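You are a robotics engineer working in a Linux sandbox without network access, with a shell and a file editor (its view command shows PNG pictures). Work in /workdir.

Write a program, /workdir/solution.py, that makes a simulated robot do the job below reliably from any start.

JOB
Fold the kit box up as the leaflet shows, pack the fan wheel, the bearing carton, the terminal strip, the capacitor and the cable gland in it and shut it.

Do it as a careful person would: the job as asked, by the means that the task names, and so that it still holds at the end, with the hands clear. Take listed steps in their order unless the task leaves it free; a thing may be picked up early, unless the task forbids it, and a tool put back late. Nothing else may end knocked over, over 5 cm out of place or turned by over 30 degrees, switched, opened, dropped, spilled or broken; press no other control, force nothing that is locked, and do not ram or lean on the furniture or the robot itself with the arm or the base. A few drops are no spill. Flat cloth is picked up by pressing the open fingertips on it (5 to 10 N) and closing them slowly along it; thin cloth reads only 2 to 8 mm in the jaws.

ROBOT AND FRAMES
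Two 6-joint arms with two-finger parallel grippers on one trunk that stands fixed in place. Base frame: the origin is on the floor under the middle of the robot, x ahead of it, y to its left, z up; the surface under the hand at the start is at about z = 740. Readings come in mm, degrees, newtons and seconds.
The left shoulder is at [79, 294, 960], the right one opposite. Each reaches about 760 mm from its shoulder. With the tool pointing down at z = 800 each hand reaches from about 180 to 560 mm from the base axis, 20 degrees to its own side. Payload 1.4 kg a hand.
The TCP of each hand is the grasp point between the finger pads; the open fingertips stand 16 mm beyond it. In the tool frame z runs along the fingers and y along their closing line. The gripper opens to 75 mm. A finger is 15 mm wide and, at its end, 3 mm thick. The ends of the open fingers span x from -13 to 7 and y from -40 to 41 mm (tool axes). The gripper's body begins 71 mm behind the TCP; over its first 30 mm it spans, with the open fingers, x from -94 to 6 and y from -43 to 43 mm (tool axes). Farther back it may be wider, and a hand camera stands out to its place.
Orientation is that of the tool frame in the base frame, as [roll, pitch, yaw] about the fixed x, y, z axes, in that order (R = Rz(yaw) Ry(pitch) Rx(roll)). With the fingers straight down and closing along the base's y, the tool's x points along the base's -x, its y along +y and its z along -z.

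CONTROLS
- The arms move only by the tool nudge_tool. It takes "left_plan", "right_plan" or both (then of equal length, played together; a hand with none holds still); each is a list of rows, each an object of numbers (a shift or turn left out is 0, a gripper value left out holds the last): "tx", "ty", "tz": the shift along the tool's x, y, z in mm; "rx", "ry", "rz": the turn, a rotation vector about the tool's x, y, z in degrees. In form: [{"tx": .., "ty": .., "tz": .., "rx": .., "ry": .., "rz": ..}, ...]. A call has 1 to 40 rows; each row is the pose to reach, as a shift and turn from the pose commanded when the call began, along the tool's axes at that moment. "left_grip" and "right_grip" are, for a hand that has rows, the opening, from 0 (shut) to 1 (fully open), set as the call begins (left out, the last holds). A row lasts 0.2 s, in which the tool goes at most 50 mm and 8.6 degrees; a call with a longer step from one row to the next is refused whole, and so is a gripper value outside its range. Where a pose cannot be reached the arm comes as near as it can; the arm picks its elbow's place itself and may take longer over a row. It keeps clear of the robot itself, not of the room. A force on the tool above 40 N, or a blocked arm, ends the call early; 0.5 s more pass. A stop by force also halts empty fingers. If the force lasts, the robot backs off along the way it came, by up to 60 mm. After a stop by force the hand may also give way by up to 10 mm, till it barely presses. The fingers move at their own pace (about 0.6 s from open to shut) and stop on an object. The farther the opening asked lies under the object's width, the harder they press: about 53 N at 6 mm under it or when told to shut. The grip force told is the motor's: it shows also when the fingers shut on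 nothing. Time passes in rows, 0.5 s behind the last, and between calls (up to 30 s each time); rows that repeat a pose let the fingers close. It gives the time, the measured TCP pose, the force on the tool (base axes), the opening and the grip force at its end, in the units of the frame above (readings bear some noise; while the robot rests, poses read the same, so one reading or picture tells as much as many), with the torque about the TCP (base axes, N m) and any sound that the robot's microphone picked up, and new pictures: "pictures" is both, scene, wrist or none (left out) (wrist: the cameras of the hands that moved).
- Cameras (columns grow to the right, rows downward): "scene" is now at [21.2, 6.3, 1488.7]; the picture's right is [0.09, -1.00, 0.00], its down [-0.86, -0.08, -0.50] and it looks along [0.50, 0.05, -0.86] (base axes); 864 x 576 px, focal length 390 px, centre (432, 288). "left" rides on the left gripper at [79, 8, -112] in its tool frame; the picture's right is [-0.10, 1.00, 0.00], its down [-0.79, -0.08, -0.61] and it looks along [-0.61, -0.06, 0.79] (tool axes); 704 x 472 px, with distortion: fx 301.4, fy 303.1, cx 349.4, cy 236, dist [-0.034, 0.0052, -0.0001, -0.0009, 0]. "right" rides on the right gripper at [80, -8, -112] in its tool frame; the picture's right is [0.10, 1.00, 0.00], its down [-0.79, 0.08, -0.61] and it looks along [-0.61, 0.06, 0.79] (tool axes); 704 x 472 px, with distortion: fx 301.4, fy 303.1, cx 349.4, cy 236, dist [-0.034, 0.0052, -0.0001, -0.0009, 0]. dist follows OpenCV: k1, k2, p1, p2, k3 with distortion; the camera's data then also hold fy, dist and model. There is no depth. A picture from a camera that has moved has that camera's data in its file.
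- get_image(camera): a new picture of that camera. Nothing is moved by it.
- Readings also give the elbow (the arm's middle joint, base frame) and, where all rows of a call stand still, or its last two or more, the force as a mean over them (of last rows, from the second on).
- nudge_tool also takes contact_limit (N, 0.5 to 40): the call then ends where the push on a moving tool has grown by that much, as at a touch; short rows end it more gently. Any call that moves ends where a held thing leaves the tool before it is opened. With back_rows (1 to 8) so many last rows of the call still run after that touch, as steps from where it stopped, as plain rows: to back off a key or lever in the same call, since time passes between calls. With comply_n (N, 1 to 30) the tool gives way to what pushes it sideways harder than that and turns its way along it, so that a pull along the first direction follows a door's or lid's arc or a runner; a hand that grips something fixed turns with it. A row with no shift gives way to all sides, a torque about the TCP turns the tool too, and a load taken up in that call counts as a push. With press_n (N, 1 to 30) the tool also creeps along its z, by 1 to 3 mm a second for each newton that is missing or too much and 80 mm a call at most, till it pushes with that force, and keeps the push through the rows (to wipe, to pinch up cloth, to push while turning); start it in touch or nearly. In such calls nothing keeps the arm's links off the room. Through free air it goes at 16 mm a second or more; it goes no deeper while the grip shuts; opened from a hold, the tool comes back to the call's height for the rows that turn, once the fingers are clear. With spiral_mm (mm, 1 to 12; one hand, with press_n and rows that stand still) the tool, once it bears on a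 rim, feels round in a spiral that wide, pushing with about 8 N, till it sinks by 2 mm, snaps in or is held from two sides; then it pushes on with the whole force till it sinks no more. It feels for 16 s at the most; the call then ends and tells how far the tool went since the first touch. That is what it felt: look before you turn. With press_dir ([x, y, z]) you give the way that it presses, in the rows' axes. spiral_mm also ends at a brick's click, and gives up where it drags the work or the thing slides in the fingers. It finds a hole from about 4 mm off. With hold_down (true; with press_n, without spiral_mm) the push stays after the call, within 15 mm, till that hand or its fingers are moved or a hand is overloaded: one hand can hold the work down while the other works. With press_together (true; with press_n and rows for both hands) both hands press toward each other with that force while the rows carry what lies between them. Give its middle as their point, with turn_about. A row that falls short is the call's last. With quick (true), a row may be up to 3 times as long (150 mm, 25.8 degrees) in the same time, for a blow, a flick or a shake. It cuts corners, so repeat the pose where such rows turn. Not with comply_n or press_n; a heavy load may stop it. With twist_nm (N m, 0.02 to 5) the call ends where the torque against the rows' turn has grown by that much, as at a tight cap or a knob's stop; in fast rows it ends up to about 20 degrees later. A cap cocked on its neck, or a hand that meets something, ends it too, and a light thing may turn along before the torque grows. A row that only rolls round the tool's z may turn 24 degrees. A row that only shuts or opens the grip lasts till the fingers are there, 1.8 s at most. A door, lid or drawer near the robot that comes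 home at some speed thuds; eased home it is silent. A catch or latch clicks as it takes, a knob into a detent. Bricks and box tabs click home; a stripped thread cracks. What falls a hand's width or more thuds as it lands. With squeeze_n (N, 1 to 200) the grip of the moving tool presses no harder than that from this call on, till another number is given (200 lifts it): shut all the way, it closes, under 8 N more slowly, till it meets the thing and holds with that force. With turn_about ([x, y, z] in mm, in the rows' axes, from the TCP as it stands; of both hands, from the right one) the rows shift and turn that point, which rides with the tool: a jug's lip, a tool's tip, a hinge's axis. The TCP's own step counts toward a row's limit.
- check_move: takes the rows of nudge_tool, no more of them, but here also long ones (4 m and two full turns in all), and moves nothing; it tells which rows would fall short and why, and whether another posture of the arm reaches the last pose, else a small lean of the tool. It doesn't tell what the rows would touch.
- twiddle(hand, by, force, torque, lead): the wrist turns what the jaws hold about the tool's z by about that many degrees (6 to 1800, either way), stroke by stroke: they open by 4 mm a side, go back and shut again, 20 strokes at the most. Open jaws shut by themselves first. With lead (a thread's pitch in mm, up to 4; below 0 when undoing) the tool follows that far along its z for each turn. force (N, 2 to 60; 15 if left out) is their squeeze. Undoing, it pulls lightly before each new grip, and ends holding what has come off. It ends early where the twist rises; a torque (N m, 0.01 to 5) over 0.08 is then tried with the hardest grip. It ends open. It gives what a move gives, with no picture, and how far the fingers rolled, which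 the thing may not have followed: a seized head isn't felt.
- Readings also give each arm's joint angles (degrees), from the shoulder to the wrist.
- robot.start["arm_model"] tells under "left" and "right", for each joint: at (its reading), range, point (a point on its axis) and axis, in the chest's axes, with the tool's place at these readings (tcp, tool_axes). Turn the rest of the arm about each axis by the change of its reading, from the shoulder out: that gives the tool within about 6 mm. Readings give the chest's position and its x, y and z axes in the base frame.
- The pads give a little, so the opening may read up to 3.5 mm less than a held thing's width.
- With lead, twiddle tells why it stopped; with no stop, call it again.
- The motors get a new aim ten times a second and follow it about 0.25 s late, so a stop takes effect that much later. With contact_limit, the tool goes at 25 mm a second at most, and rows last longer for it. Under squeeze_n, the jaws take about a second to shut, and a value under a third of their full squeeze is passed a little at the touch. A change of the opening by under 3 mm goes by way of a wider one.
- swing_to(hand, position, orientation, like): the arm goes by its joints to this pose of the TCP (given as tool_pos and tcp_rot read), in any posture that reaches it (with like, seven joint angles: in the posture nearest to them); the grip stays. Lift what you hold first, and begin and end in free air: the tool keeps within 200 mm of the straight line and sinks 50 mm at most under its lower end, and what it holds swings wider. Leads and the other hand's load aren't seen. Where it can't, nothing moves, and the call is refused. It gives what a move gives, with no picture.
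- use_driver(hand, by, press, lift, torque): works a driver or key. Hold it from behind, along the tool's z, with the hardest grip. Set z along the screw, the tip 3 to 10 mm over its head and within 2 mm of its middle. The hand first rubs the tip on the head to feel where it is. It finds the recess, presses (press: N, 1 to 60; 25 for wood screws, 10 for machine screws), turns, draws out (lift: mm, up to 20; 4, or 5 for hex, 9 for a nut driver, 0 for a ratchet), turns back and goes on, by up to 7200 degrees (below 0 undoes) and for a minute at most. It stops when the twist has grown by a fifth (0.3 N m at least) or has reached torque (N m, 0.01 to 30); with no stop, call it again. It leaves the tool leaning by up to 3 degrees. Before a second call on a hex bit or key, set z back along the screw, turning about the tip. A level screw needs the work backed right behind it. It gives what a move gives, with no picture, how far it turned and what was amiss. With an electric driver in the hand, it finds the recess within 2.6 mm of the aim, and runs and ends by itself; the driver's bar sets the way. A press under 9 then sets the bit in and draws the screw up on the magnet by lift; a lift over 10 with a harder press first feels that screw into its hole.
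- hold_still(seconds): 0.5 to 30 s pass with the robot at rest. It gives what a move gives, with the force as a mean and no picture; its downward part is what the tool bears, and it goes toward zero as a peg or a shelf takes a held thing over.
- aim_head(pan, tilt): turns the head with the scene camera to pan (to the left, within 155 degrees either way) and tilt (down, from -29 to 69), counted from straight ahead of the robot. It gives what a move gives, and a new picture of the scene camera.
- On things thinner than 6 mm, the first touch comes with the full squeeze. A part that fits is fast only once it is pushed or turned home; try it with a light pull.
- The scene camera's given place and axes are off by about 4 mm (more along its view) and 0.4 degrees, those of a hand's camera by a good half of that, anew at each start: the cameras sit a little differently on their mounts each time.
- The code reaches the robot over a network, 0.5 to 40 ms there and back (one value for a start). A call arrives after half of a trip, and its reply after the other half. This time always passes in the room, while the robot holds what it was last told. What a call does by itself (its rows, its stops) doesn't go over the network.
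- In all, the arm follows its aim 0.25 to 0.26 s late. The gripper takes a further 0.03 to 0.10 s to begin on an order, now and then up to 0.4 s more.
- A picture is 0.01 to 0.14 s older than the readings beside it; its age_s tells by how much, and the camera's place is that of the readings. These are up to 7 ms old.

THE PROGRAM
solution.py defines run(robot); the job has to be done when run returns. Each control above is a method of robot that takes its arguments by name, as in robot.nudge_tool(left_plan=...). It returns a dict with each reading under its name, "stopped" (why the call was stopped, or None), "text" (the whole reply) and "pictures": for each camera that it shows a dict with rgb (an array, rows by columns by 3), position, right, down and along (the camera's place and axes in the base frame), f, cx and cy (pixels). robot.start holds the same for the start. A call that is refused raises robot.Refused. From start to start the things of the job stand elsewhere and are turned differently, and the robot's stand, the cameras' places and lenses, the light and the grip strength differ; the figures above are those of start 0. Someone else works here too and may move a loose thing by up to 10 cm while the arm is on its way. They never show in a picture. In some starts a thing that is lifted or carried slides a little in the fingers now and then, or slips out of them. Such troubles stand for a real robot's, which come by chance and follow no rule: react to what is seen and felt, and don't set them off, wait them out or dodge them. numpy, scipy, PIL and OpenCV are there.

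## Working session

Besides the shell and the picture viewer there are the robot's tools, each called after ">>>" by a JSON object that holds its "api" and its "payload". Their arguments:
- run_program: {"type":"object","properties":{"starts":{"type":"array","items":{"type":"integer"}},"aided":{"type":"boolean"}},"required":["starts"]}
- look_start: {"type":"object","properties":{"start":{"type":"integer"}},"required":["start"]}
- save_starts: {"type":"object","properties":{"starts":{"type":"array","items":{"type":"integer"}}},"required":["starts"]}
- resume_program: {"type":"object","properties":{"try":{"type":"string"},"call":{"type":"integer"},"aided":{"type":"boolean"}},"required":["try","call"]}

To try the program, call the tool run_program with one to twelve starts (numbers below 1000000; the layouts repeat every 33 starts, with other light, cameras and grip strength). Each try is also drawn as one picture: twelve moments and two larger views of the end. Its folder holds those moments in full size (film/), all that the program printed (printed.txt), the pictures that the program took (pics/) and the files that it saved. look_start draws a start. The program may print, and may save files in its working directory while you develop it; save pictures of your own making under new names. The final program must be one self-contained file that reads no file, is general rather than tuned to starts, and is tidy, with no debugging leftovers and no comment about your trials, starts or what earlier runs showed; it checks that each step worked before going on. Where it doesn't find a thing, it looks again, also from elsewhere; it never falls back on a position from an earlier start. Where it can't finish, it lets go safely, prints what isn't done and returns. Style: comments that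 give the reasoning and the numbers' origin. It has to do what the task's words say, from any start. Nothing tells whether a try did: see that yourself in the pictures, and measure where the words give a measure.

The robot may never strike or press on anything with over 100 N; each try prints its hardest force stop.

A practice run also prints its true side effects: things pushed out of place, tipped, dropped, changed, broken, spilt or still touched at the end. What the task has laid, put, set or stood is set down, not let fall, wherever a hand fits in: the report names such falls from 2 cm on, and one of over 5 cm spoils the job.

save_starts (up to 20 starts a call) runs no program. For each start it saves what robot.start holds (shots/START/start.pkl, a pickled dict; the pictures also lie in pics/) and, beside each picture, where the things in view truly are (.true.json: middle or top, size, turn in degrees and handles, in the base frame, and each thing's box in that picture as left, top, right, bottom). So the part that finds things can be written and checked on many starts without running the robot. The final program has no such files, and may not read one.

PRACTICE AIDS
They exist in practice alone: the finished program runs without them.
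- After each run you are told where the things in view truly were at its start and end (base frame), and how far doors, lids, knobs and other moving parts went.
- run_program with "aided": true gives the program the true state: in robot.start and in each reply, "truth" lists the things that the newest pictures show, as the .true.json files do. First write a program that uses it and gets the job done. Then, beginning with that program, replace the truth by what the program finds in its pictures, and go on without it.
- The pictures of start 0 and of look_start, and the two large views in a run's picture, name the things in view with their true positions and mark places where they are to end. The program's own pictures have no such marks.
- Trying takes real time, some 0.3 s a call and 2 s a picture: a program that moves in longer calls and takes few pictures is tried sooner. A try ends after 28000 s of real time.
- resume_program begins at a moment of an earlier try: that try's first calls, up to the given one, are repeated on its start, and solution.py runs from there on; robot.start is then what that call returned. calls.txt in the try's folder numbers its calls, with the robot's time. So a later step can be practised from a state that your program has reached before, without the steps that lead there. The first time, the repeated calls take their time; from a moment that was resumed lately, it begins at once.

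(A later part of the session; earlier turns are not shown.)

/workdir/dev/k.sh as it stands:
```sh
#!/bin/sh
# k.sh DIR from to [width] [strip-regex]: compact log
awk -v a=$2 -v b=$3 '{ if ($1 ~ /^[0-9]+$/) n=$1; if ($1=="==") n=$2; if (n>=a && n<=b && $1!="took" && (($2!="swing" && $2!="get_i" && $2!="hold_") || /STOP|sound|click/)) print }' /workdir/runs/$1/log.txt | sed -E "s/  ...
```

>>> {"api": "run_program", "payload": {"starts": [1,3,4,5,6,7,9,10,11,12,15,22], "aided": true}}

```text
start 1: the program ran to its end; ended at 799 s after 447 calls; force stops 0; side effects: none; picture: runs/086_start1/film.png
truly, at the start (base frame, mm): kit box middle [454.0, -58.0, 741.0], turned -62.0 degrees; kit box inside top [456.0, -57.0, 743.0], turned -62.0 degrees; bearing carton middle [328.0, 128.0, 748.0], turned -137.0 degrees; terminal strip middle [386.0, 213.0, 751.0], turned 110.0 degrees; capacitor middle [548.0, 252.0, 749.0], turned 87.0 degrees; cable gland middle [318.0, -344.0, 751.0], turned 95.0 degrees; kit box inner wall middle [331.0, -125.0, 741.0], turned to -0.0 degrees (shut 90.0, open 0.0); kit box wall top middle [353.0, -113.0, 741.0], turned to -0.0 degrees (shut 90.0, open 0.0); kit box right front ear middle [437.0, -220.0, 741.0], turned to -0.0 degrees (shut 90.0, open 0.0); kit box front wall middle [376.0, -100.0, 741.0], turned to -0.0 degrees (shut 90.0, open 0.0); kit box right side middle [518.0, -176.0, 741.0], turned to 0.0 degrees (shut 90.0, open 0.0); kit box left front ear middle [310.0, 16.0, 741.0], turned to -0.0 degrees (shut 90.0, open 0.0); kit box right back ear middle [596.0, -134.0, 741.0], turned to 0.0 degrees (shut 90.0, open 0.0); kit box left side middle [391.0, 60.0, 741.0], turned to 0.0 degrees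 (shut 90.0, open 0.0); kit box back wall middle [533.0, -16.0, 741.0], turned to -0.0 degrees (shut 90.0, open 0.0); kit box left back ear middle [469.0, 102.0, 741.0], turned to 0.0 degrees (shut 90.0, open 0.0)
truly, at the end (base frame, mm): kit box middle [329.0, 7.0, 741.0], turned -92.0 degrees; fan wheel middle [325.0, -57.0, 752.0], turned -77.0 degrees; kit box inside top [330.0, 7.0, 743.0], turned -92.0 degrees; bearing carton middle [314.0, 3.0, 751.0], turned 178.0 degrees; terminal strip middle [310.0, 59.0, 754.0], turned 90.0 degrees; capacitor middle [357.0, 59.0, 752.0], turned 90.0 degrees; cable gland middle [338.0, -302.0, 754.0], turned 121.0 degrees; kit box left side middle [332.0, 119.0, 764.0], turned to 88.6 degrees (shut 90.0, open 0.0); kit box left lid wing middle [444.0, 113.0, 833.0], turned to 83.4 degrees (shut 90.0, open 0.0); kit box right lid wing middle [438.0, -105.0, 833.0], turned to 83.6 degrees (shut 90.0, open 0.0); kit box right side middle [326.0, -105.0, 764.0], turned to 89.7 degrees (shut 90.0, open 0.0)
truly, parts that move: kit box inner wall turns from 90 (shut) to 0 (open) degrees: -0 at the start, -0 to 110.3 on the way, 99.7 at the end; kit box wall top turns from 90 (shut) to 0 (open) degrees: -0 at the start, -0 to 98.1 on the way, 79.2 at the end; kit box right front ear turns from 90 (shut) to 0 (open) degrees: -0 at the start, -27.9 to 145.1 on the way, 89.6 at the end; kit box front wall turns from 90 (shut) to 0 (open) degrees: -0 at the start, -0 to 91.3 on the way, 89.5 at the end; kit box right side turns from 90 (shut) to 0 (open) degrees: 0 at the start, 0 to 146.6 on the way, 89.7 at the end; kit box left front ear turns from 90 (shut) to 0 (open) degrees: -0 at the start, -29.4 to 143.7 on the way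, 89.6 at the end; kit box right back ear turns from 90 (shut) to 0 (open) degrees: 0 at the start, -27.9 to 153.7 on the way, 89.3 at the end; kit box left side turns from 90 (shut) to 0 (open) degrees: 0 at the start, 0 to 147 on the way, 88.6 at the end
packing the fan wheel: the fan wheel is not in the fingers; looking again
packing the cable gland: stopped in row 10 (right hand): the held thing left the tool; the commanded pose is now the measured one; looking again
packing the cable gland: the cable gland is not in the fingers; looking again
packing the cable gland: the cable gland is not in the fingers; looking again
packing the cable gland: the cable gland is not in the fingers; looking again
packing the cable gland: the cable gland is not in the fingers; looking again
FAILED pack the cable gland @396 call 447 Trouble('packing the cable gland did not work')
end (340,5,-2) fw=90 wt=80 iw=99 bw=26 l=42 f=60 ls=89 lfe=90 lbe=87 lw=86 rs=89 rfe=90 rbe=94 rw=86

start 3: the program ran to its end; ended at 774 s after 430 calls; force stops 0; side effects: kit box on the floor; kit capacitor on the floor; kit terminals on the floor; picture: runs/086_start3/film.png
truly, at the start (base frame, mm): kit box middle [462.0, 6.0, 741.0], turned -89.0 degrees; fan wheel middle [411.0, -340.0, 749.0], turned -49.0 degrees; kit box inside top [463.0, 6.0, 743.0], turned -89.0 degrees; bearing carton middle [491.0, 304.0, 748.0], turned -169.0 degrees; terminal strip middle [527.0, 231.0, 751.0], turned -17.0 degrees; capacitor middle [379.0, 235.0, 749.0], turned 110.0 degrees; cable gland middle [660.0, -314.0, 751.0], turned -69.0 degrees; kit box right front ear middle [372.0, -129.0, 741.0], turned to -0.0 degrees (shut 90.0, open 0.0); kit box inner wall middle [321.0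, 4.0, 741.0], turned to -0.0 degrees (shut 90.0, open 0.0); kit box wall top middle [347.0, 4.0, 741.0], turned to -0.0 degrees (shut 90.0, open 0.0); kit box front wall middle [372.0, 5.0, 741.0], turned to -0.0 degrees (shut 90.0, open 0.0); kit box right side middle [464.0, -128.0, 741.0], turned to 0.0 degrees (shut 90.0, open 0.0); kit box right back ear middle [553.0, -126.0, 741.0], turned to 0.0 degrees (shut 90.0, open 0.0); kit box left front ear middle [368.0, 139.0, 741.0], turned to -0.0 degrees (shut 90.0, open 0.0); kit box back wall middle [551.0, 8.0, 741.0], turned to -0.0 degrees (shut 90.0, open 0.0); kit box left side middle [459.0, 140.0, 741.0], turned to 0.0 degrees (shut 90.0, open 0.0)
truly, at the end (base frame, mm): kit box middle [292.0, 132.0, 68.0], turned -93.0 degrees; fan wheel middle [280.0, 126.0, 35.0], turned 86.0 degrees; capacitor middle [282.0, 593.0, 9.0], turned 64.0 degrees
truly, parts that move: kit box right front ear turns from 90 (shut) to 0 (open) degrees: -0 at the start, -28.4 to 145.6 on the way, 89.6 at the end; kit box inner wall turns from 90 (shut) to 0 (open) degrees: -0 at the start, -0 to 110.3 on the way, 94.1 at the end; kit box wall top turns from 90 (shut) to 0 (open) degrees: -0 at the start, -0 to 97.9 on the way, 85 at the end; kit box front wall turns from 90 (shut) to 0 (open) degrees: -0 at the start, -0.1 to 91.4 on the way, 89.4 at the end; kit box right side turns from 90 (shut) to 0 (open) degrees: 0 at the start, 0 to 146.8 on the way, 89.5 at the end; kit box right back ear turns from 90 (shut) to 0 (open) degrees: 0 at the start, -28.4 to 154.7 on the way, 89.5 at the end; kit box left front ear turns from 90 (shut) to 0 (open) degrees: -0 at the start, -27.3 to 141.8 on the way, 89.6 at the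 end; kit box back wall turns from 90 (shut) to 0 (open) degrees: -0 at the start, -0.7 to 90.6 on the way, 16.9 at the end
bending the back wall: left hand out of reach, approached as far as the arm can; looking again
packing the capacitor: stopped in row 9 (left hand): the held thing left the tool; the commanded pose is now the measured one; looking again
moving the box: the front wall is not between the fingers; looking again
moving the box: the right hand cannot reach; looking again
moving the box: the right hand cannot reach; looking again
moving the box: the right hand cannot reach; looking again
FAILED turn the lid to the right hand @410 call 430 Trouble('moving the box did not work')
end (887,-73,-63) fw=90 wt=80 iw=99 bw=34 l=25 f=74 ls=89 lfe=90 lbe=82 lw=92 rs=89 rfe=90 rbe=101 rw=82

start 4: the program ran to its end; ended at 110 s after 85 calls; force stops 0; side effects: none; picture: runs/086_start4/film.png
truly, at the start (base frame, mm): kit box middle [446.0, -68.0, 741.0], turned -85.0 degrees; fan wheel middle [432.0, -374.0, 749.0], turned -121.0 degrees; kit box inside top [448.0, -68.0, 743.0], turned -85.0 degrees; bearing carton middle [535.0, 179.0, 748.0], turned 162.0 degrees; terminal strip middle [300.0, 138.0, 751.0], turned 113.0 degrees; capacitor middle [498.0, 310.0, 749.0], turned 171.0 degrees; cable gland middle [604.0, -252.0, 751.0], turned -4.0 degrees; kit box left front ear middle [344.0, 58.0, 741.0], turned to -0.0 degrees (shut 90.0, open 0.0); kit box right front ear middle [365.0, -209.0, 741.0], turned to -0.0 degrees (shut 90.0, open 0.0); kit box left side middle [435.0, 66.0, 741.0], turned to 0.0 degrees (shut 90.0, open 0.0); kit box right side middle [457.0, -202.0, 741.0], turned to 0.0 degrees (shut 90.0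, open 0.0); kit box wall top middle [331.0, -77.0, 741.0], turned to -0.0 degrees (shut 90.0, open 0.0); kit box front wall middle [357.0, -75.0, 741.0], turned to -0.0 degrees (shut 90.0, open 0.0); kit box inner wall middle [306.0, -79.0, 741.0], turned to -0.0 degrees (shut 90.0, open 0.0); kit box left back ear middle [524.0, 73.0, 741.0], turned to 0.0 degrees (shut 90.0, open 0.0); kit box right back ear middle [545.0, -194.0, 741.0], turned to 0.0 degrees (shut 90.0, open 0.0)
truly, at the end (base frame, mm): kit box middle [446.0, -68.0, 741.0], turned -85.0 degrees; fan wheel middle [432.0, -374.0, 749.0], turned -121.0 degrees; kit box inside top [448.0, -68.0, 743.0], turned -85.0 degrees; bearing carton middle [535.0, 179.0, 748.0], turned 162.0 degrees; terminal strip middle [300.0, 138.0, 751.0], turned 113.0 degrees; capacitor middle [498.0, 310.0, 749.0], turned 171.0 degrees; cable gland middle [604.0, -252.0, 751.0], turned -4.0 degrees; kit box right front ear middle [365.0, -209.0, 741.0], turned to -0.0 degrees (shut 90.0, open 0.0); kit box right side middle [457.0, -202.0, 741.0], turned to 0.0 degrees (shut 90.0, open 0.0); kit box right back ear middle [545.0, -194.0, 741.0], turned to 0.0 degrees (shut 90.0, open 0.0)
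truly, parts that move: kit box left front ear turns from 90 (shut) to 0 (open) degrees: -0 at the start, -0 to -0 on the way, -0 at the end; kit box right front ear turns from 90 (shut) to 0 (open) degrees: -0 at the start, -0 to -0 on the way, -0 at the end; kit box left side turns from 90 (shut) to 0 (open) degrees: 0 at the start, 0 to 0 on the way, 0 at the end; kit box right side turns from 90 (shut) to 0 (open) degrees: 0 at the start, 0 to 0 on the way, 0 at the end; kit box wall top turns from 90 (shut) to 0 (open) degrees: -0 at the start, -0 to -0 on the way, -0 at the end; kit box front wall turns from 90 (shut) to 0 (open) degrees: -0 at the start, -0 to -0 on the way, -0 at the end; kit box inner wall turns from 90 (shut) to 0 (open) degrees: -0 at the start, -0 to -0 on the way, -0 at the end; kit box left back ear turns from 90 (shut) to 0 (open) degrees: 0 at the start, 0 to 0 on the way, 0 at the end
FAILED make room @57 call 85 Trouble('the terminal strip is not to be seen')
end (448,-68,5)

start 5: the program ran to its end; ended at 850 s after 476 calls; force stops 0; side effects: none; picture: runs/086_start5/film.png
truly, at the start (base frame, mm): kit box middle [424.0, 21.0, 741.0], turned -115.0 degrees; fan wheel middle [511.0, -241.0, 749.0], turned 62.0 degrees; kit box inside top [426.0, 20.0, 743.0], turned -115.0 degrees; bearing carton middle [326.0, 275.0, 748.0], turned 101.0 degrees; terminal strip middle [557.0, 233.0, 751.0], turned 14.0 degrees; capacitor middle [518.0, 321.0, 749.0], turned -107.0 degrees; cable gland middle [332.0, -219.0, 751.0], turned -165.0 degrees; kit box right front ear middle [284.0, -62.0, 741.0], turned to -0.0 degrees (shut 90.0, open 0.0); kit box right side middle [367.0, -101.0, 741.0], turned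 to 0.0 degrees (shut 90.0, open 0.0); kit box wall top middle [320.0, 70.0, 741.0], turned to -0.0 degrees (shut 90.0, open 0.0); kit box front wall middle [343.0, 59.0, 741.0], turned to -0.0 degrees (shut 90.0, open 0.0); kit box inner wall middle [297.0, 80.0, 741.0], turned to -0.0 degrees (shut 90.0, open 0.0); kit box right back ear middle [447.0, -138.0, 741.0], turned to 0.0 degrees (shut 90.0, open 0.0); kit box back wall middle [505.0, -17.0, 741.0], turned to -0.0 degrees (shut 90.0, open 0.0); kit box left front ear middle [398.0, 181.0, 741.0], turned to -0.0 degrees (shut 90.0, open 0.0); kit box right lid wing middle [531.0, -166.0, 741.0], turned to 0.0 degrees (shut 90.0, open 0.0)
truly, at the end (base frame, mm): kit box middle [373.0, -29.0, 741.0], turned 178.0 degrees; fan wheel middle [313.0, -24.0, 752.0], turned 56.0 degrees; kit box inside top [373.0, -31.0, 743.0], turned 178.0 degrees; bearing carton middle [368.0, -9.0, 751.0], turned -91.0 degrees; terminal strip middle [430.0, -4.0, 754.0], turned 179.0 degrees; capacitor middle [429.0, -55.0, 752.0], turned -2.0 degrees; kit box right back ear middle [284.0, -89.0, 764.0], turned to 89.4 degrees (shut 90.0, open 0.0); kit box back wall middle [370.0, -97.0, 764.0], turned to 87.4 degrees (shut 90.0, open 0.0)
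truly, parts that move: kit box right front ear turns from 90 (shut) to 0 (open) degrees: -0 at the start, -23.6 to 142.2 on the way, 89.6 at the end; kit box right side turns from 90 (shut) to 0 (open) degrees: 0 at the start, 0 to 144.5 on the way, 89.8 at the end; kit box wall top turns from 90 (shut) to 0 (open) degrees: -0 at the start, -0 to 97.9 on the way, 80.9 at the end; kit box front wall turns from 90 (shut) to 0 (open) degrees: -0 at the start, -0.1 to 92.8 on the way, 89.4 at the end; kit box inner wall turns from 90 (shut) to 0 (open) degrees: -0 at the start, -0 to 110.2 on the way, 98.1 at the end; kit box right back ear turns from 90 (shut) to 0 (open) degrees: 0 at the start, -23.5 to 152.2 on the way, 89.4 at the end; kit box back wall turns from 90 (shut) to 0 (open) degrees: -0 at the start, -0.7 to 90.6 on the way, 87.4 at the end; kit box left front ear turns from 90 (shut) to 0 (open) degrees: -0 at the start, -21.4 to 142 on the way, 89.6 at the end
setting the fan wheel aside: the fan wheel is not in the fingers; looking again
end (377,-26,-92) fw=90 wt=80 iw=99 bw=84 l=100 f=84 ls=89 lfe=90 lbe=95 lw=88 rs=89 rfe=90 rbe=88 rw=88

start 6: the program ran to its end; ended at 692 s after 391 calls; force stops 0; side effects: none; picture: runs/086_start6/film.png
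truly, at the start (base frame, mm): kit box middle [496.0, -68.0, 741.0], turned 116.0 degrees; fan wheel middle [499.0, -330.0, 749.0], turned -124.0 degrees; kit box inside top [495.0, -69.0, 743.0], turned 116.0 degrees; bearing carton middle [478.0, 380.0, 748.0], turned 84.0 degrees; terminal strip middle [358.0, 125.0, 751.0], turned 127.0 degrees; capacitor middle [340.0, 281.0, 749.0], turned 14.0 degrees; cable gland middle [345.0, -333.0, 751.0], turned 55.0 degrees; kit box lid middle [340.0, -144.0, 741.0], turned to -0.0 degrees (shut 90.0, open 0.0); kit box lid flap middle [269.0, -178.0, 741.0], turned to 0.0 degrees (shut 90.0, open 0.0); kit box right lid wing middle [284.0, -33.0, 741.0], turned to 0.0 degrees (shut 90.0, open 0.0); kit box back wall middle [416.0, -107.0, 741.0], turned to -0.0 degrees (shut 90.0, open 0.0); kit box right back ear middle [358.0, 14.0, 741.0], turned to 0.0 degrees (shut 90.0, open 0.0); kit box right side middle [438.0, 53.0, 741.0], turned to 0.0 degrees (shut 90.0, open 0.0); kit box left lid wing middle [392.0, -256.0, 741.0], turned to 0.0 degrees (shut 90.0, open 0.0); kit box left back ear middle [475.0, -227.0, 741.0], turned to 0.0 degrees (shut 90.0, open 0.0); kit box right front ear middle [520.0, 93.0, 741.0], turned to -0.0 degrees (shut 90.0, open 0.0)
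truly, at the end (base frame, mm): kit box middle [327.0, 9.0, 741.0], turned -89.0 degrees; fan wheel middle [469.0, -387.0, 749.0], turned -136.0 degrees; kit box inside top [329.0, 9.0, 743.0], turned -89.0 degrees; bearing carton middle [478.0, 380.0, 748.0], turned 84.0 degrees; terminal strip middle [420.0, 234.0, 751.0], turned 170.0 degrees; capacitor middle [340.0, 281.0, 749.0], turned 14.0 degrees; cable gland middle [340.0, -357.0, 751.0], turned 43.0 degrees; kit box left front ear middle [262.0, 92.0, 765.0], turned to 89.6 degrees (shut 90.0, open 0.0); kit box left side middle [325.0, 121.0, 764.0], turned to 88.8 degrees (shut 90.0, open 0.0); kit box right lid wing middle [422.0, -99.0, 841.0], turned to 78.6 degrees (shut 90.0, open 0.0); kit box lid flap middle [450.0, 11.0, 913.0], turned to -1.2 degrees (shut 90.0, open 0.0); kit box wall top middle [264.0, 8.0, 787.0], turned to 82.3 degrees (shut 90.0, open 0.0); kit box left lid wing middle [418.0, 120.0, 841.0], turned to 83.3 degrees (shut 90.0, open 0.0); kit box inner wall middle [267.0, 8.0, 765.0], turned to 96.7 degrees (shut 90.0, open 0.0); kit box lid middle [435.0, 11.0, 835.0], turned to 32.3 degrees (shut 90.0, open 0.0); kit box front wall middle [260.0, 8.0, 764.0], turned to 89.4 degrees (shut 90.0, open 0.0)
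truly, parts that move: kit box lid turns from 90 (shut) to 0 (open) degrees: -0 at the start, -0.2 to 44.5 on the way, 32.3 at the end; kit box lid flap turns from 90 (shut) to 0 (open) degrees: 0 at the start, -14.3 to 0.7 on the way, -1.2 at the end; kit box right lid wing turns from 90 (shut) to 0 (open) degrees: 0 at the start, 0 to 141.4 on the way, 78.6 at the end; kit box back wall turns from 90 (shut) to 0 (open) degrees: -0 at the start, -0.6 to 89.3 on the way, 33.8 at the end; kit box right back ear turns from 90 (shut) to 0 (open) degrees: 0 at the start, -22.7 to 152.8 on the way, 89.1 at the end; kit box right side turns from 90 (shut) to 0 (open) degrees: 0 at the start, 0 to 144.2 on the way, 89.6 at the end; kit box left lid wing turns from 90 (shut) to 0 (open) degrees: 0 at the start, 0 to 140.8 on the way, 83.3 at the end; kit box left back ear turns from 90 (shut) to 0 (open) degrees: 0 at the start, -24.9 to 153.2 on the way, 89.1 at the end
moving the box: left hand out of reach, approached as far as the arm can; looking again
folding the right wing: right hand out of reach, approached as far as the arm can; looking again
FAILED fold in the right wing @374 call 391 Trouble('swing_to was refused: it found no way there; nothing moved')
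end (340,9,3) fw=90 wt=80 iw=99 bw=32 l=36 ls=89 lfe=90 lbe=90 lw=84 rs=89 rfe=90 rbe=89

start 7: the program ran to its end; ended at 806 s after 466 calls; force stops 1, the hardest at 40 N; side effects: kit box on the floor; kit bearing on the floor; kit capacitor on the floor; kit fan on the floor; kit gland on the floor; picture: runs/086_start7/film.png
truly, at the start (base frame, mm): kit box middle [449.0, -110.0, 741.0], turned -124.0 degrees; fan wheel middle [506.0, -415.0, 749.0], turned 134.0 degrees; kit box inside top [451.0, -111.0, 743.0], turned -124.0 degrees; bearing carton middle [517.0, 160.0, 748.0], turned 131.0 degrees; terminal strip middle [448.0, 161.0, 751.0], turned -68.0 degrees; capacitor middle [310.0, 118.0, 749.0], turned -125.0 degrees; cable gland middle [361.0, -310.0, 751.0], turned -87.0 degrees; kit box right side middle [374.0, -222.0, 741.0], turned to 0.0 degrees (shut 90.0, open 0.0); kit box right back ear middle [448.0, -271.0, 741.0], turned to 0.0 degrees (shut 90.0, open 0.0); kit box right front ear middle [298.0, -170.0, 741.0], turned to -0.0 degrees (shut 90.0, open 0.0); kit box right lid wing middle [526.0, -311.0, 741.0], turned to 0.0 degrees (shut 90.0, open 0.0); kit box back wall middle [523.0, -160.0, 741.0], turned to -0.0 degrees (shut 90.0, open 0.0); kit box front wall middle [375.0, -60.0, 741.0], turned to -0.0 degrees (shut 90.0, open 0.0); kit box wall top middle [354.0, -46.0, 741.0], turned to -0.0 degrees (shut 90.0, open 0.0); kit box inner wall middle [333.0, -32.0, 741.0], turned to -0.0 degrees (shut 90.0, open 0.0); kit box lid middle [593.0, -207.0, 741.0], turned to -0.0 degrees (shut 90.0, open 0.0)
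truly, at the end (base frame, mm): kit box middle [291.0, 294.0, 113.0], turned -48.0 degrees; fan wheel middle [195.0, 385.0, 9.0], turned 132.0 degrees; kit box inside top [291.0, 297.0, 113.0], turned -48.0 degrees; bearing carton middle [244.0, 374.0, 8.0], turned -171.0 degrees; terminal strip middle [278.0, 334.0, 14.0], turned 169.0 degrees; capacitor middle [301.0, 361.0, 17.0], turned -48.0 degrees
truly, parts that move: kit box right side turns from 90 (shut) to 0 (open) degrees: 0 at the start, 0 to 146.8 on the way, 88.5 at the end; kit box right back ear turns from 90 (shut) to 0 (open) degrees: 0 at the start, -28.2 to 151.2 on the way, 86.9 at the end; kit box right front ear turns from 90 (shut) to 0 (open) degrees: -0 at the start, -28.3 to 146 on the way, 89.6 at the end; kit box right lid wing turns from 90 (shut) to 0 (open) degrees: 0 at the start, 0 to 141.6 on the way, 89.4 at the end; kit box back wall turns from 90 (shut) to 0 (open) degrees: -0 at the start, -0.6 to 89.3 on the way, 10.1 at the end; kit box front wall turns from 90 (shut) to 0 (open) degrees: -0 at the start, -0.1 to 91.3 on the way, 89.5 at the end; kit box wall top turns from 90 (shut) to 0 (open) degrees: -0 at the start, -0 to 97.9 on the way, 78.1 at the end; kit box inner wall turns from 90 (shut) to 0 (open) degrees: -0 at the start, -0 to 111.4 on the way, 100.8 at the end
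setting the bearing carton aside: the bearing carton is not in the fingers; looking again
moving the box: stopped (right hand): the force on the tool passed its limit at 40 N (the readings are from after the stop); the commanded pose is now the measured one; looking again
moving the box: the front wall is not between the fingers; looking again
moving the box: the right hand cannot reach; looking again
moving the box: the right hand cannot reach; looking again
FAILED turn the lid to the right hand @434 call 466 Trouble('moving the box did not work')
end (870,-207,166) fw=90 wt=80 iw=99 bw=32 l=42 f=57 ls=89 lfe=90 lbe=90 lw=87 rs=89 rfe=90 rbe=87 rw=90

start 9: the program ran to its end; ended at 877 s after 479 calls; force stops 0; side effects: none; picture: runs/086_start9/film.png
truly, at the start (base frame, mm): kit box middle [514.0, -116.0, 741.0], turned 104.0 degrees; fan wheel middle [537.0, -359.0, 749.0], turned -50.0 degrees; kit box inside top [512.0, -116.0, 743.0], turned 104.0 degrees; bearing carton middle [369.0, 125.0, 748.0], turned -166.0 degrees; terminal strip middle [565.0, 196.0, 751.0], turned 24.0 degrees; capacitor middle [464.0, 153.0, 749.0], turned 79.0 degrees; cable gland middle [299.0, -374.0, 751.0], turned -38.0 degrees; kit box lid flap middle [268.0, -176.0, 741.0], turned to 0.0 degrees (shut 90.0, open 0.0); kit box lid middle [345.0, -157.0, 741.0], turned to -0.0 degrees (shut 90.0, open 0.0); kit box right lid wing middle [313.0, -37.0, 741.0], turned to 0.0 degrees (shut 90.0, open 0.0); kit box left lid wing middle [372.0, -278.0, 741.0], turned to 0.0 degrees (shut 90.0, open 0.0); kit box back wall middle [427.0, -137.0, 741.0], turned to -0.0 degrees (shut 90.0, open 0.0); kit box right back ear middle [396.0, -7.0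, 741.0], turned to 0.0 degrees (shut 90.0, open 0.0); kit box left back ear middle [459.0, -267.0, 741.0], turned to 0.0 degrees (shut 90.0, open 0.0); kit box right side middle [482.0, 15.0, 741.0], turned to 0.0 degrees (shut 90.0, open 0.0); kit box left side middle [545.0, -246.0, 741.0], turned to 0.0 degrees (shut 90.0, open 0.0)
truly, at the end (base frame, mm): kit box middle [382.0, -23.0, 741.0], turned 179.0 degrees; fan wheel middle [322.0, -21.0, 752.0], turned -38.0 degrees; kit box inside top [382.0, -25.0, 743.0], turned 179.0 degrees; bearing carton middle [376.0, -3.0, 751.0], turned 0.0 degrees; terminal strip middle [434.0, 5.0, 754.0], turned -179.0 degrees; capacitor middle [435.0, -51.0, 752.0], turned -1.0 degrees; kit box right back ear middle [295.0, -86.0, 764.0], turned to 89.4 degrees (shut 90.0, open 0.0); kit box back wall middle [381.0, -91.0, 764.0], turned to 87.4 degrees (shut 90.0, open 0.0)
truly, parts that move: kit box lid flap turns from 90 (shut) to 0 (open) degrees: 0 at the start, -16 to 105.1 on the way, 82.7 at the end; kit box lid turns from 90 (shut) to 0 (open) degrees: -0 at the start, -0.1 to 95.7 on the way, 95.7 at the end; kit box right lid wing turns from 90 (shut) to 0 (open) degrees: 0 at the start, 0 to 141.6 on the way, 87.6 at the end; kit box left lid wing turns from 90 (shut) to 0 (open) degrees: 0 at the start, 0 to 140.9 on the way, 87.6 at the end; kit box back wall turns from 90 (shut) to 0 (open) degrees: -0 at the start, -0.7 to 90.6 on the way, 87.4 at the end; kit box right back ear turns from 90 (shut) to 0 (open) degrees: 0 at the start, -27.9 to 150.8 on the way, 89.4 at the end; kit box left back ear turns from 90 (shut) to 0 (open) degrees: 0 at the start, -27.9 to 153.9 on the way, 89.4 at the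 end; kit box right side turns from 90 (shut) to 0 (open) degrees: 0 at the start, 0 to 146.6 on the way, 89.8 at the end
FAILED shut the lid @431 call 479 Trouble('shutting the lid did not work')
end (377,-21,-91) fw=90 wt=80 iw=99 bw=84 l=89 f=84 ls=89 lfe=90 lbe=80 lw=89 rs=89 rfe=90 rbe=79 rw=88

start 10: the program ran to its end; ended at 141 s after 104 calls; force stops 0; side effects: none; picture: runs/086_start10/film.png
truly, at the start (base frame, mm): kit box middle [359.0, -109.0, 741.0], turned -117.0 degrees; fan wheel middle [344.0, -401.0, 749.0], turned 96.0 degrees; kit box inside top [361.0, -110.0, 743.0], turned -117.0 degrees; bearing carton middle [466.0, 81.0, 748.0], turned 30.0 degrees; terminal strip middle [276.0, 195.0, 751.0], turned -175.0 degrees; capacitor middle [216.0, 107.0, 749.0], turned -19.0 degrees; cable gland middle [281.0, -354.0, 751.0], turned 32.0 degrees; kit box left front ear middle [337.0, 52.0, 741.0], turned to -0.0 degrees (shut 90.0, open 0.0); kit box inner wall middle [234.0, -46.0, 741.0], turned to -0.0 degrees (shut 90.0, open 0.0); kit box wall top middle [256.0, -58.0, 741.0], turned to -0.0 degrees (shut 90.0, open 0.0); kit box front wall middle [279.0, -69.0, 741.0], turned to -0.0 degrees (shut 90.0, open 0.0); kit box right side middle [299.0, -229.0, 741.0], turned to 0.0 degrees (shut 90.0, open 0.0); kit box left side middle [419.0, 10.0, 741.0], turned to 0.0 degrees (shut 90.0, open 0.0); kit box right back ear middle [378.0, -269.0, 741.0], turned to 0.0 degrees (shut 90.0, open 0.0); kit box right front ear middle [217.0, -188.0, 741.0], turned to -0.0 degrees (shut 90.0, open 0.0); kit box right lid wing middle [461.0, -299.0, 741.0], turned to 0.0 degrees (shut 90.0, open 0.0)
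truly, at the end (base frame, mm): kit box middle [359.0, -109.0, 741.0], turned -117.0 degrees; fan wheel middle [344.0, -401.0, 749.0], turned 96.0 degrees; kit box inside top [361.0, -110.0, 743.0], turned -117.0 degrees; bearing carton middle [466.0, 81.0, 748.0], turned 30.0 degrees; terminal strip middle [317.0, 270.0, 751.0], turned 174.0 degrees; capacitor middle [216.0, 107.0, 749.0], turned -19.0 degrees; cable gland middle [281.0, -354.0, 751.0], turned 32.0 degrees; kit box right back ear middle [378.0, -269.0, 741.0], turned to 0.0 degrees (shut 90.0, open 0.0); kit box right lid wing middle [461.0, -299.0, 741.0], turned to 0.0 degrees (shut 90.0, open 0.0); kit box right side middle [299.0, -229.0, 741.0], turned to 0.0 degrees (shut 90.0, open 0.0); kit box right front ear middle [217.0, -188.0, 741.0], turned to -0.0 degrees (shut 90.0, open 0.0); kit box back wall middle [439.0, -150.0, 741.0], turned to -0.0 degrees (shut 90.0, open 0.0); kit box lid middle [514.0, -187.0, 741.0], turned to -0.0 degrees (shut 90.0, open 0.0); kit box lid flap middle [585.0, -223.0, 741.0], turned to 0.0 degrees (shut 90.0, open 0.0)
truly, parts that move: kit box left front ear turns from 90 (shut) to 0 (open) degrees: -0 at the start, -0 to -0 on the way, -0 at the end; kit box inner wall turns from 90 (shut) to 0 (open) degrees: -0 at the start, -0 to -0 on the way, -0 at the end; kit box wall top turns from 90 (shut) to 0 (open) degrees: -0 at the start, -0 to -0 on the way, -0 at the end; kit box front wall turns from 90 (shut) to 0 (open) degrees: -0 at the start, -0 to -0 on the way, -0 at the end; kit box right side turns from 90 (shut) to 0 (open) degrees: 0 at the start, 0 to 0 on the way, 0 at the end; kit box left side turns from 90 (shut) to 0 (open) degrees: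 0 at the start, 0 to 0 on the way, 0 at the end; kit box right back ear turns from 90 (shut) to 0 (open) degrees: 0 at the start, 0 to 0 on the way, 0 at the end; kit box right front ear turns from 90 (shut) to 0 (open) degrees: -0 at the start, -0 to -0 on the way, -0 at the end
setting the capacitor aside: right hand out of reach, approached as far as the arm can; looking again
setting the capacitor aside: right hand out of reach, approached as far as the arm can; looking again
setting the capacitor aside: right hand out of reach, approached as far as the arm can; looking again
setting the capacitor aside: right hand out of reach, approached as far as the arm can; looking again
FAILED make room @57 call 104 Trouble('setting the capacitor aside did not work')
end (363,-120,-27)

start 11: the program ran to its end; ended at 751 s after 419 calls; force stops 0; side effects: kit box on the floor; kit fan on the floor; picture: runs/086_start11/film.png
truly, at the start (base frame, mm): kit box middle [427.0, -129.0, 741.0], turned -97.0 degrees; fan wheel middle [402.0, -492.0, 749.0], turned -90.0 degrees; kit box inside top [429.0, -129.0, 743.0], turned -97.0 degrees; bearing carton middle [503.0, 77.0, 748.0], turned -101.0 degrees; terminal strip middle [388.0, 200.0, 751.0], turned 112.0 degrees; capacitor middle [483.0, 223.0, 749.0], turned -146.0 degrees; cable gland middle [486.0, -327.0, 751.0], turned 80.0 degrees; kit box right front ear middle [320.0, -251.0, 741.0], turned to -0.0 degrees (shut 90.0, open 0.0); kit box right side middle [411.0, -262.0, 741.0], turned to 0.0 degrees (shut 90.0, open 0.0); kit box front wall middle [339.0, -118.0, 741.0], turned to -0.0 degrees (shut 90.0, open 0.0); kit box wall top middle [313.0, -115.0, 741.0], turned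 to -0.0 degrees (shut 90.0, open 0.0); kit box inner wall middle [288.0, -112.0, 741.0], turned to -0.0 degrees (shut 90.0, open 0.0); kit box right back ear middle [499.0, -272.0, 741.0], turned to 0.0 degrees (shut 90.0, open 0.0); kit box back wall middle [516.0, -140.0, 741.0], turned to -0.0 degrees (shut 90.0, open 0.0); kit box left front ear middle [353.0, 15.0, 741.0], turned to -0.0 degrees (shut 90.0, open 0.0); kit box left side middle [444.0, 4.0, 741.0], turned to 0.0 degrees (shut 90.0, open 0.0)
truly, at the end (base frame, mm): kit box middle [34.0, 461.0, 1.0], turned -5.0 degrees; bearing carton middle [3.0, 449.0, 11.0], turned 135.0 degrees; terminal strip middle [-49.0, 448.0, 14.0], turned 178.0 degrees; cable gland middle [81.0, 474.0, 14.0], turned -141.0 degrees
truly, parts that move: kit box right front ear turns from 90 (shut) to 0 (open) degrees: -0 at the start, -28.5 to 142.8 on the way, 89.6 at the end; kit box right side turns from 90 (shut) to 0 (open) degrees: 0 at the start, 0 to 146.8 on the way, 89.9 at the end; kit box front wall turns from 90 (shut) to 0 (open) degrees: -0 at the start, -0.1 to 92.5 on the way, 89.4 at the end; kit box wall top turns from 90 (shut) to 0 (open) degrees: -0 at the start, -0 to 98.1 on the way, 80.3 at the end; kit box inner wall turns from 90 (shut) to 0 (open) degrees: -0 at the start, -0 to 110.4 on the way, 98.7 at the end; kit box right back ear turns from 90 (shut) to 0 (open) degrees: 0 at the start, -28.5 to 153.2 on the way, 88.6 at the end; kit box back wall turns from 90 (shut) to 0 (open) degrees: -0 at the start, -0.6 to 89.6 on the way, 21.1 at the end; kit box left front ear turns from 90 (shut) to 0 (open) degrees: -0 at the start, -30.3 to 145.4 on the way, 89.6 at the end
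bending the back wall: left hand out of reach, approached as far as the arm can; looking again
moving the box: the front wall is not between the fingers; looking again
moving the box: the right hand cannot reach; looking again
moving the box: the right hand cannot reach; looking again
moving the box: the right hand cannot reach; looking again
FAILED turn the lid to the right hand @393 call 419 Trouble('moving the box did not work')
end (866,-357,84) fw=90 wt=80 iw=99 bw=23 l=11 f=82 ls=89 lfe=90 lbe=89 lw=97 rs=89 rfe=90 rbe=86 rw=78

start 12: the program ran to its end; ended at 813 s after 449 calls; force stops 0; side effects: kit box on the floor; picture: runs/086_start12/film.png
truly, at the start (base frame, mm): kit box middle [377.0, 65.0, 741.0], turned -107.0 degrees; fan wheel middle [668.0, -273.0, 749.0], turned 172.0 degrees; kit box inside top [379.0, 64.0, 743.0], turned -107.0 degrees; bearing carton middle [360.0, 442.0, 748.0], turned -48.0 degrees; terminal strip middle [542.0, 392.0, 751.0], turned -131.0 degrees; capacitor middle [323.0, 344.0, 749.0], turned 151.0 degrees; cable gland middle [385.0, -179.0, 751.0], turned -70.0 degrees; kit box right front ear middle [250.0, -36.0, 741.0], turned to -0.0 degrees (shut 90.0, open 0.0); kit box right side middle [338.0, -63.0, 741.0], turned to 0.0 degrees (shut 90.0, open 0.0); kit box left front ear middle [329.0, 220.0, 741.0], turned to -0.0 degrees (shut 90.0, open 0.0); kit box front wall middle [292.0, 91.0, 741.0], turned to -0.0 degrees (shut 90.0, open 0.0); kit box wall top middle [267.0, 99.0, 741.0], turned to -0.0 degrees (shut 90.0, open 0.0); kit box inner wall middle [243.0, 106.0, 741.0], turned to -0.0 degrees (shut 90.0, open 0.0); kit box left side middle [417.0, 193.0, 741.0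], turned to 0.0 degrees (shut 90.0, open 0.0); kit box right back ear middle [422.0, -89.0, 741.0], turned to 0.0 degrees (shut 90.0, open 0.0); kit box back wall middle [462.0, 38.0, 741.0], turned to -0.0 degrees (shut 90.0, open 0.0)
truly, at the end (base frame, mm): kit box middle [236.0, 134.0, 34.0], turned -71.0 degrees; fan wheel middle [297.0, 114.0, 22.0], turned -151.0 degrees; kit box inside top [238.0, 135.0, 35.0], turned -71.0 degrees; bearing carton middle [269.0, 181.0, 22.0], turned -161.0 degrees; terminal strip middle [257.0, 231.0, 23.0], turned 119.0 degrees; capacitor middle [357.0, 86.0, 20.0], turned -43.0 degrees
truly, parts that move: kit box right front ear turns from 90 (shut) to 0 (open) degrees: -0 at the start, -29.7 to 146.5 on the way, 89.6 at the end; kit box right side turns from 90 (shut) to 0 (open) degrees: 0 at the start, 0 to 147 on the way, 89.5 at the end; kit box left front ear turns from 90 (shut) to 0 (open) degrees: -0 at the start, -26 to 143.2 on the way, 89.6 at the end; kit box front wall turns from 90 (shut) to 0 (open) degrees: -0 at the start, -0 to 91.3 on the way, 89.4 at the end; kit box wall top turns from 90 (shut) to 0 (open) degrees: -0 at the start, -0 to 98 on the way, 80.2 at the end; kit box inner wall turns from 90 (shut) to 0 (open) degrees: -0 at the start, -0 to 111.1 on the way, 98.7 at the end; kit box left side turns from 90 (shut) to 0 (open) degrees: 0 at the start, 0 to 145.4 on the way, 88.7 at the end; kit box right back ear turns from 90 (shut) to 0 (open) degrees: 0 at the start, -29.6 to 152.4 on the way, 88.1 at the end
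setting the fan wheel aside: the fan wheel is not in the fingers; looking again
folding the right wing: right hand out of reach, approached as far as the arm can; looking again
moving the box: the front wall is not between the fingers; looking again
moving the box: the right hand cannot reach; looking again
moving the box: the right hand cannot reach; looking again
moving the box: the right hand cannot reach; looking again
FAILED turn the lid to the right hand @429 call 449 Trouble('moving the box did not work')
end (898,-109,169) fw=90 wt=80 iw=99 bw=19 l=42 f=73 ls=89 lfe=90 lbe=89 lw=89 rs=89 rfe=90 rbe=88 rw=84

start 15: the program ran to its end; ended at 829 s after 457 calls; force stops 0; side effects: none; picture: runs/086_start15/film.png
truly, at the start (base frame, mm): kit box middle [354.0, -167.0, 741.0], turned -101.0 degrees; fan wheel middle [346.0, -423.0, 749.0], turned -148.0 degrees; kit box inside top [356.0, -167.0, 743.0], turned -101.0 degrees; bearing carton middle [448.0, 35.0, 748.0], turned 170.0 degrees; terminal strip middle [335.0, 59.0, 751.0], turned 21.0 degrees; capacitor middle [405.0, 177.0, 749.0], turned 54.0 degrees; cable gland middle [234.0, -422.0, 751.0], turned 73.0 degrees; kit box right side middle [329.0, -299.0, 741.0], turned to 0.0 degrees (shut 90.0, open 0.0); kit box right back ear middle [416.0, -315.0, 741.0], turned to 0.0 degrees (shut 90.0, open 0.0); kit box right front ear middle [239.0, -282.0, 741.0], turned to -0.0 degrees (shut 90.0, open 0.0); kit box back wall middle [442.0, -183.0, 741.0], turned to -0.0 degrees (shut 90.0, open 0.0); kit box right lid wing middle [504.0, -321.0, 741.0], turned to 0.0 degrees (shut 90.0, open 0.0); kit box front wall middle [266.0, -150.0, 741.0], turned to -0.0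 degrees (shut 90.0, open 0.0); kit box wall top middle [241.0, -146.0, 741.0], turned to -0.0 degrees (shut 90.0, open 0.0); kit box inner wall middle [216.0, -141.0, 741.0], turned to -0.0 degrees (shut 90.0, open 0.0); kit box lid middle [524.0, -199.0, 741.0], turned to -0.0 degrees (shut 90.0, open 0.0)
truly, at the end (base frame, mm): kit box middle [377.0, -19.0, 741.0], turned 180.0 degrees; kit box inside top [377.0, -21.0, 743.0], turned 180.0 degrees; bearing carton middle [370.0, -4.0, 751.0], turned 90.0 degrees; kit box right back ear middle [291.0, -82.0, 764.0], turned to 89.4 degrees (shut 90.0, open 0.0); kit box back wall middle [377.0, -87.0, 764.0], turned to 87.4 degrees (shut 90.0, open 0.0)
truly, parts that move: kit box right side turns from 90 (shut) to 0 (open) degrees: 0 at the start, 0 to 144.1 on the way, 89.8 at the end; kit box right back ear turns from 90 (shut) to 0 (open) degrees: 0 at the start, -22.4 to 156.2 on the way, 89.4 at the end; kit box right front ear turns from 90 (shut) to 0 (open) degrees: -0 at the start, -22.4 to 144.1 on the way, 89.6 at the end; kit box back wall turns from 90 (shut) to 0 (open) degrees: -0 at the start, -0.6 to 90.6 on the way, 87.4 at the end; kit box right lid wing turns from 90 (shut) to 0 (open) degrees: 0 at the start, 0 to 140.7 on the way, 87.6 at the end; kit box front wall turns from 90 (shut) to 0 (open) degrees: -0 at the start, -0.1 to 93.3 on the way, 89.5 at the end; kit box wall top turns from 90 (shut) to 0 (open) degrees: -0 at the start, -0 to 97.3 on the way, 79 at the end; kit box inner wall turns from 90 (shut) to 0 (open) degrees: -0 at the start, -0 to 111 on the way, 100 at the end
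packing the bearing carton: stopped in row 27 (left hand): the held thing left the tool; the commanded pose is now the measured one; looking again
end (371,-21,-90) fw=90 wt=80 iw=99 bw=84 l=96 f=77 ls=89 lfe=90 lbe=92 lw=88 rs=89 rfe=90 rbe=93 rw=88

start 22: the program ran to its end; ended at 300 s after 199 calls; force stops 0; side effects: none; picture: runs/086_start22/film.png
truly, at the start (base frame, mm): kit box middle [357.0, -150.0, 741.0], turned -100.0 degrees; fan wheel middle [432.0, -461.0, 749.0], turned -139.0 degrees; kit box inside top [359.0, -150.0, 743.0], turned -100.0 degrees; bearing carton middle [468.0, 291.0, 748.0], turned -92.0 degrees; terminal strip middle [496.0, 214.0, 751.0], turned -76.0 degrees; capacitor middle [239.0, 185.0, 749.0], turned -16.0 degrees; cable gland middle [335.0, -437.0, 751.0], turned -87.0 degrees; kit box right side middle [333.0, -282.0, 741.0], turned to 0.0 degrees (shut 90.0, open 0.0); kit box right back ear middle [421.0, -298.0, 741.0], turned to 0.0 degrees (shut 90.0, open 0.0); kit box right lid wing middle [508.0, -303.0, 741.0], turned to 0.0 degrees (shut 90.0, open 0.0); kit box right front ear middle [243.0, -266.0, 741.0], turned to -0.0 degrees (shut 90.0, open 0.0); kit box back wall middle [445.0, -166.0, 741.0], turned to -0.0 degrees (shut 90.0, open 0.0); kit box lid middle [528.0, -181.0, 741.0], turned to -0.0 degrees (shut 90.0, open 0.0); kit box front wall middle [269.0, -134.0, 741.0], turned to -0.0 degrees (shut 90.0, open 0.0); kit box wall top middle [244.0, -130.0, 741.0], turned to -0.0 degrees (shut 90.0, open 0.0); kit box inner wall middle [219.0, -125.0, 741.0], turned to -0.0 degrees (shut 90.0, open 0.0)
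truly, at the end (base frame, mm): kit box middle [316.0, -60.0, 742.0], turned -90.0 degrees; fan wheel middle [432.0, -461.0, 749.0], turned -139.0 degrees; kit box inside top [318.0, -60.0, 743.0], turned -90.0 degrees; bearing carton middle [468.0, 291.0, 748.0], turned -92.0 degrees; terminal strip middle [496.0, 214.0, 751.0], turned -76.0 degrees; capacitor middle [492.0, 389.0, 749.0], turned 103.0 degrees; cable gland middle [335.0, -437.0, 751.0], turned -87.0 degrees; kit box right side middle [316.0, -173.0, 764.0], turned to 85.6 degrees (shut 90.0, open 0.0); kit box right front ear middle [225.0, -178.0, 764.0], turned to -9.8 degrees (shut 90.0, open 0.0); kit box right back ear middle [404.0, -178.0, 764.0], turned to -9.8 degrees (shut 90.0, open 0.0); kit box right lid wing middle [492.0, -184.0, 742.0], turned to 0.2 degrees (shut 90.0, open 0.0)
truly, parts that move: kit box right side turns from 90 (shut) to 0 (open) degrees: 0 at the start, 0 to 144.6 on the way, 85.6 at the end; kit box right back ear turns from 90 (shut) to 0 (open) degrees: 0 at the start, -23.6 to 0.4 on the way, -9.8 at the end; kit box right lid wing turns from 90 (shut) to 0 (open) degrees: 0 at the start, 0 to 0.2 on the way, 0.2 at the end; kit box right front ear turns from 90 (shut) to 0 (open) degrees: -0 at the start, -23.7 to 0.3 on the way, -9.8 at the end; kit box back wall turns from 90 (shut) to 0 (open) degrees: -0 at the start, -0.1 to 0.2 on the way, -0 at the end; kit box lid turns from 90 (shut) to 0 (open) degrees: -0 at the start, -0 to 0.1 on the way, 0 at the end; kit box front wall turns from 90 (shut) to 0 (open) degrees: -0 at the start, -0 to 0.2 on the way, -0 at the end; kit box wall top turns from 90 (shut) to 0 (open) degrees: -0 at the start,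 -0 to 0.2 on the way, 0.2 at the end
moving the box: left hand out of reach, approached as far as the arm can; looking again
moving the box: left hand out of reach, approached as far as the arm can; looking again
moving the box: left hand out of reach, approached as far as the arm can; looking again
moving the box: left hand out of reach, approached as far as the arm can; looking again
moving the box: left hand out of reach, approached as far as the arm can; looking again
FAILED fold in the left ears @127 call 199 Trouble('moving the box did not work')
end (305,-56,0) ls=89 lfe=-13 lbe=15 rs=87 rfe=-9 rbe=-12
```

```bash
cd /workdir; for s in 3:410 11:393 12:429; do n=${s#*:}; sh dev/k.sh 086_start${s%:*} $((n-1)) $((n+9)) 150 ' fw=90 wt=80 iw=99'; done; sh dev/k.sh 086_start7 433 445 150 ' fw=90 wt=80 iw=99'
```

```text
  OBS (338,8,-1) bw=30 l=32 f=65 lw=87 rw=87 ag0.83  ERR x-8 y+1 h-1 lw+4
== 410 turn the lid to the right hand
412 carry_box:1398 |r aim[-63 0 24] got[-62 1.7 26.7] F[1 0 0] jaw36.3
413 carry_box:1399 |r aim[-63 0 24] got[-62.3 1.5 25.6] F[-1 0 0] jaw8.9
414 carry_box:1402 |r aim[36 36 25] got[34.2 35.5 25.2] F[1 1 0] jaw8.9
415 carry_box:1404 |r aim[36 36 25] got[34.9 36.7 25.9] F[0 0 0] jaw33.9
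416 carry_box:1405 |r aim[22 35 83] got[19.5 35.3 79.3] F[0 1 1] jaw33.9
  OBS (376,-43,-92) bw=38 l=22 f=74 lw=90 rw=83 ag0.84  ERR x-8 y+1 h-1 f+26 lw+6
  OBS (331,8,0) bw=26 l=41 f=60 lw=84 rw=86 ag0.87  ERR x-4 y-6 h+0
== 393 turn the lid to the right hand
395 carry_box:1398 |r aim[-63 0 24] got[-64 0.4 25.4] F[0 -1 0] jaw36.4
396 carry_box:1399 |r aim[-63 0 24] got[-64.5 0.5 25.1] F[1 1 -1] jaw8.7
397 carry_box:1402 |r aim[44 34 25] got[44.7 35.8 25.8] F[0 0 1] jaw8.7
398 carry_box:1404 |r aim[44 34 25] got[44.2 35.4 23.9] F[0 0 0] jaw33.8
399 carry_box:1405 |r aim[30 35 83] got[29.1 32.4 78.2] F[1 0 1] jaw33.8
  OBS (384,-63,-91) bw=37 l=25 f=72 lw=87 rw=83 ag0.84  ERR x-4 y-5 h+1 f+24 lw+4 lbe-4
  OBS (343,7,0) bw=26 l=45 f=57 lw=86 rw=79 ag0.89  ERR x+0 y+4 h+0
== 429 turn the lid to the right hand
431 carry_box:1398 |r aim[-63 0 24] got[-62.5 -0.1 25.9] F[-1 -1 -1] jaw35.9
432 carry_box:1399 |r aim[-63 0 24] got[-63.4 0.1 25 ] F[0 -1 -2] jaw8.8
433 carry_box:1402 |r aim[32 36 25] got[31.1 36.3 24.7] F[1 1 0] jaw8.8
434 carry_box:1404 |r aim[32 36 25] got[31.5 36.1 25.1] F[0 1 0] jaw33.5
435 carry_box:1405 |r aim[17 36 83] got[16.4 34.6 79 ] F[0 0 0] jaw33.5
  OBS (380,-43,-90) bw=35 l=27 f=72 lw=90 rw=75 ag0.86  ERR x-1 y+6 h-0 f+24 lw+7
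  OBS (336,7,0) bw=27 l=38 f=66 lw=85 rw=84 ag0.90  ERR x-1 y-1 h+0
== 434 turn the lid to the right hand
436 carry_box:1398 |r aim[-63 0 24] got[-63.3 2.1 27.3] F[0 0 -1] jaw35.7
437 carry_box:1399 |r aim[-63 0 24] got[-62.9 0.2 25.8] F[0 1 0] jaw8.7
438 carry_box:1402 |r aim[39 35 25] got[37.5 36 25.9] F[1 1 0] jaw8.7
439 carry_box:1404 |r aim[39 35 25] got[37.6 36.3 26 ] F[0 -1 0] jaw33.7
440 carry_box:1405 |r aim[24 35 83] got[23.1 34.4 79.1] F[0 1 0] jaw33.7
  OBS (388,-78,-94) bw=36 l=26 f=78 lw=86 rw=82 ag0.86  ERR x+1 y+0 h+0 f+29 rbe-4 lbe-4
443 swing carry_box:1398 STOP stopped (right hand): 40N
445 let_go:1568 |r aim[-17 45 132] got[-19.2 43.2 134.9] F[0 1 -2] jaw48.0
```

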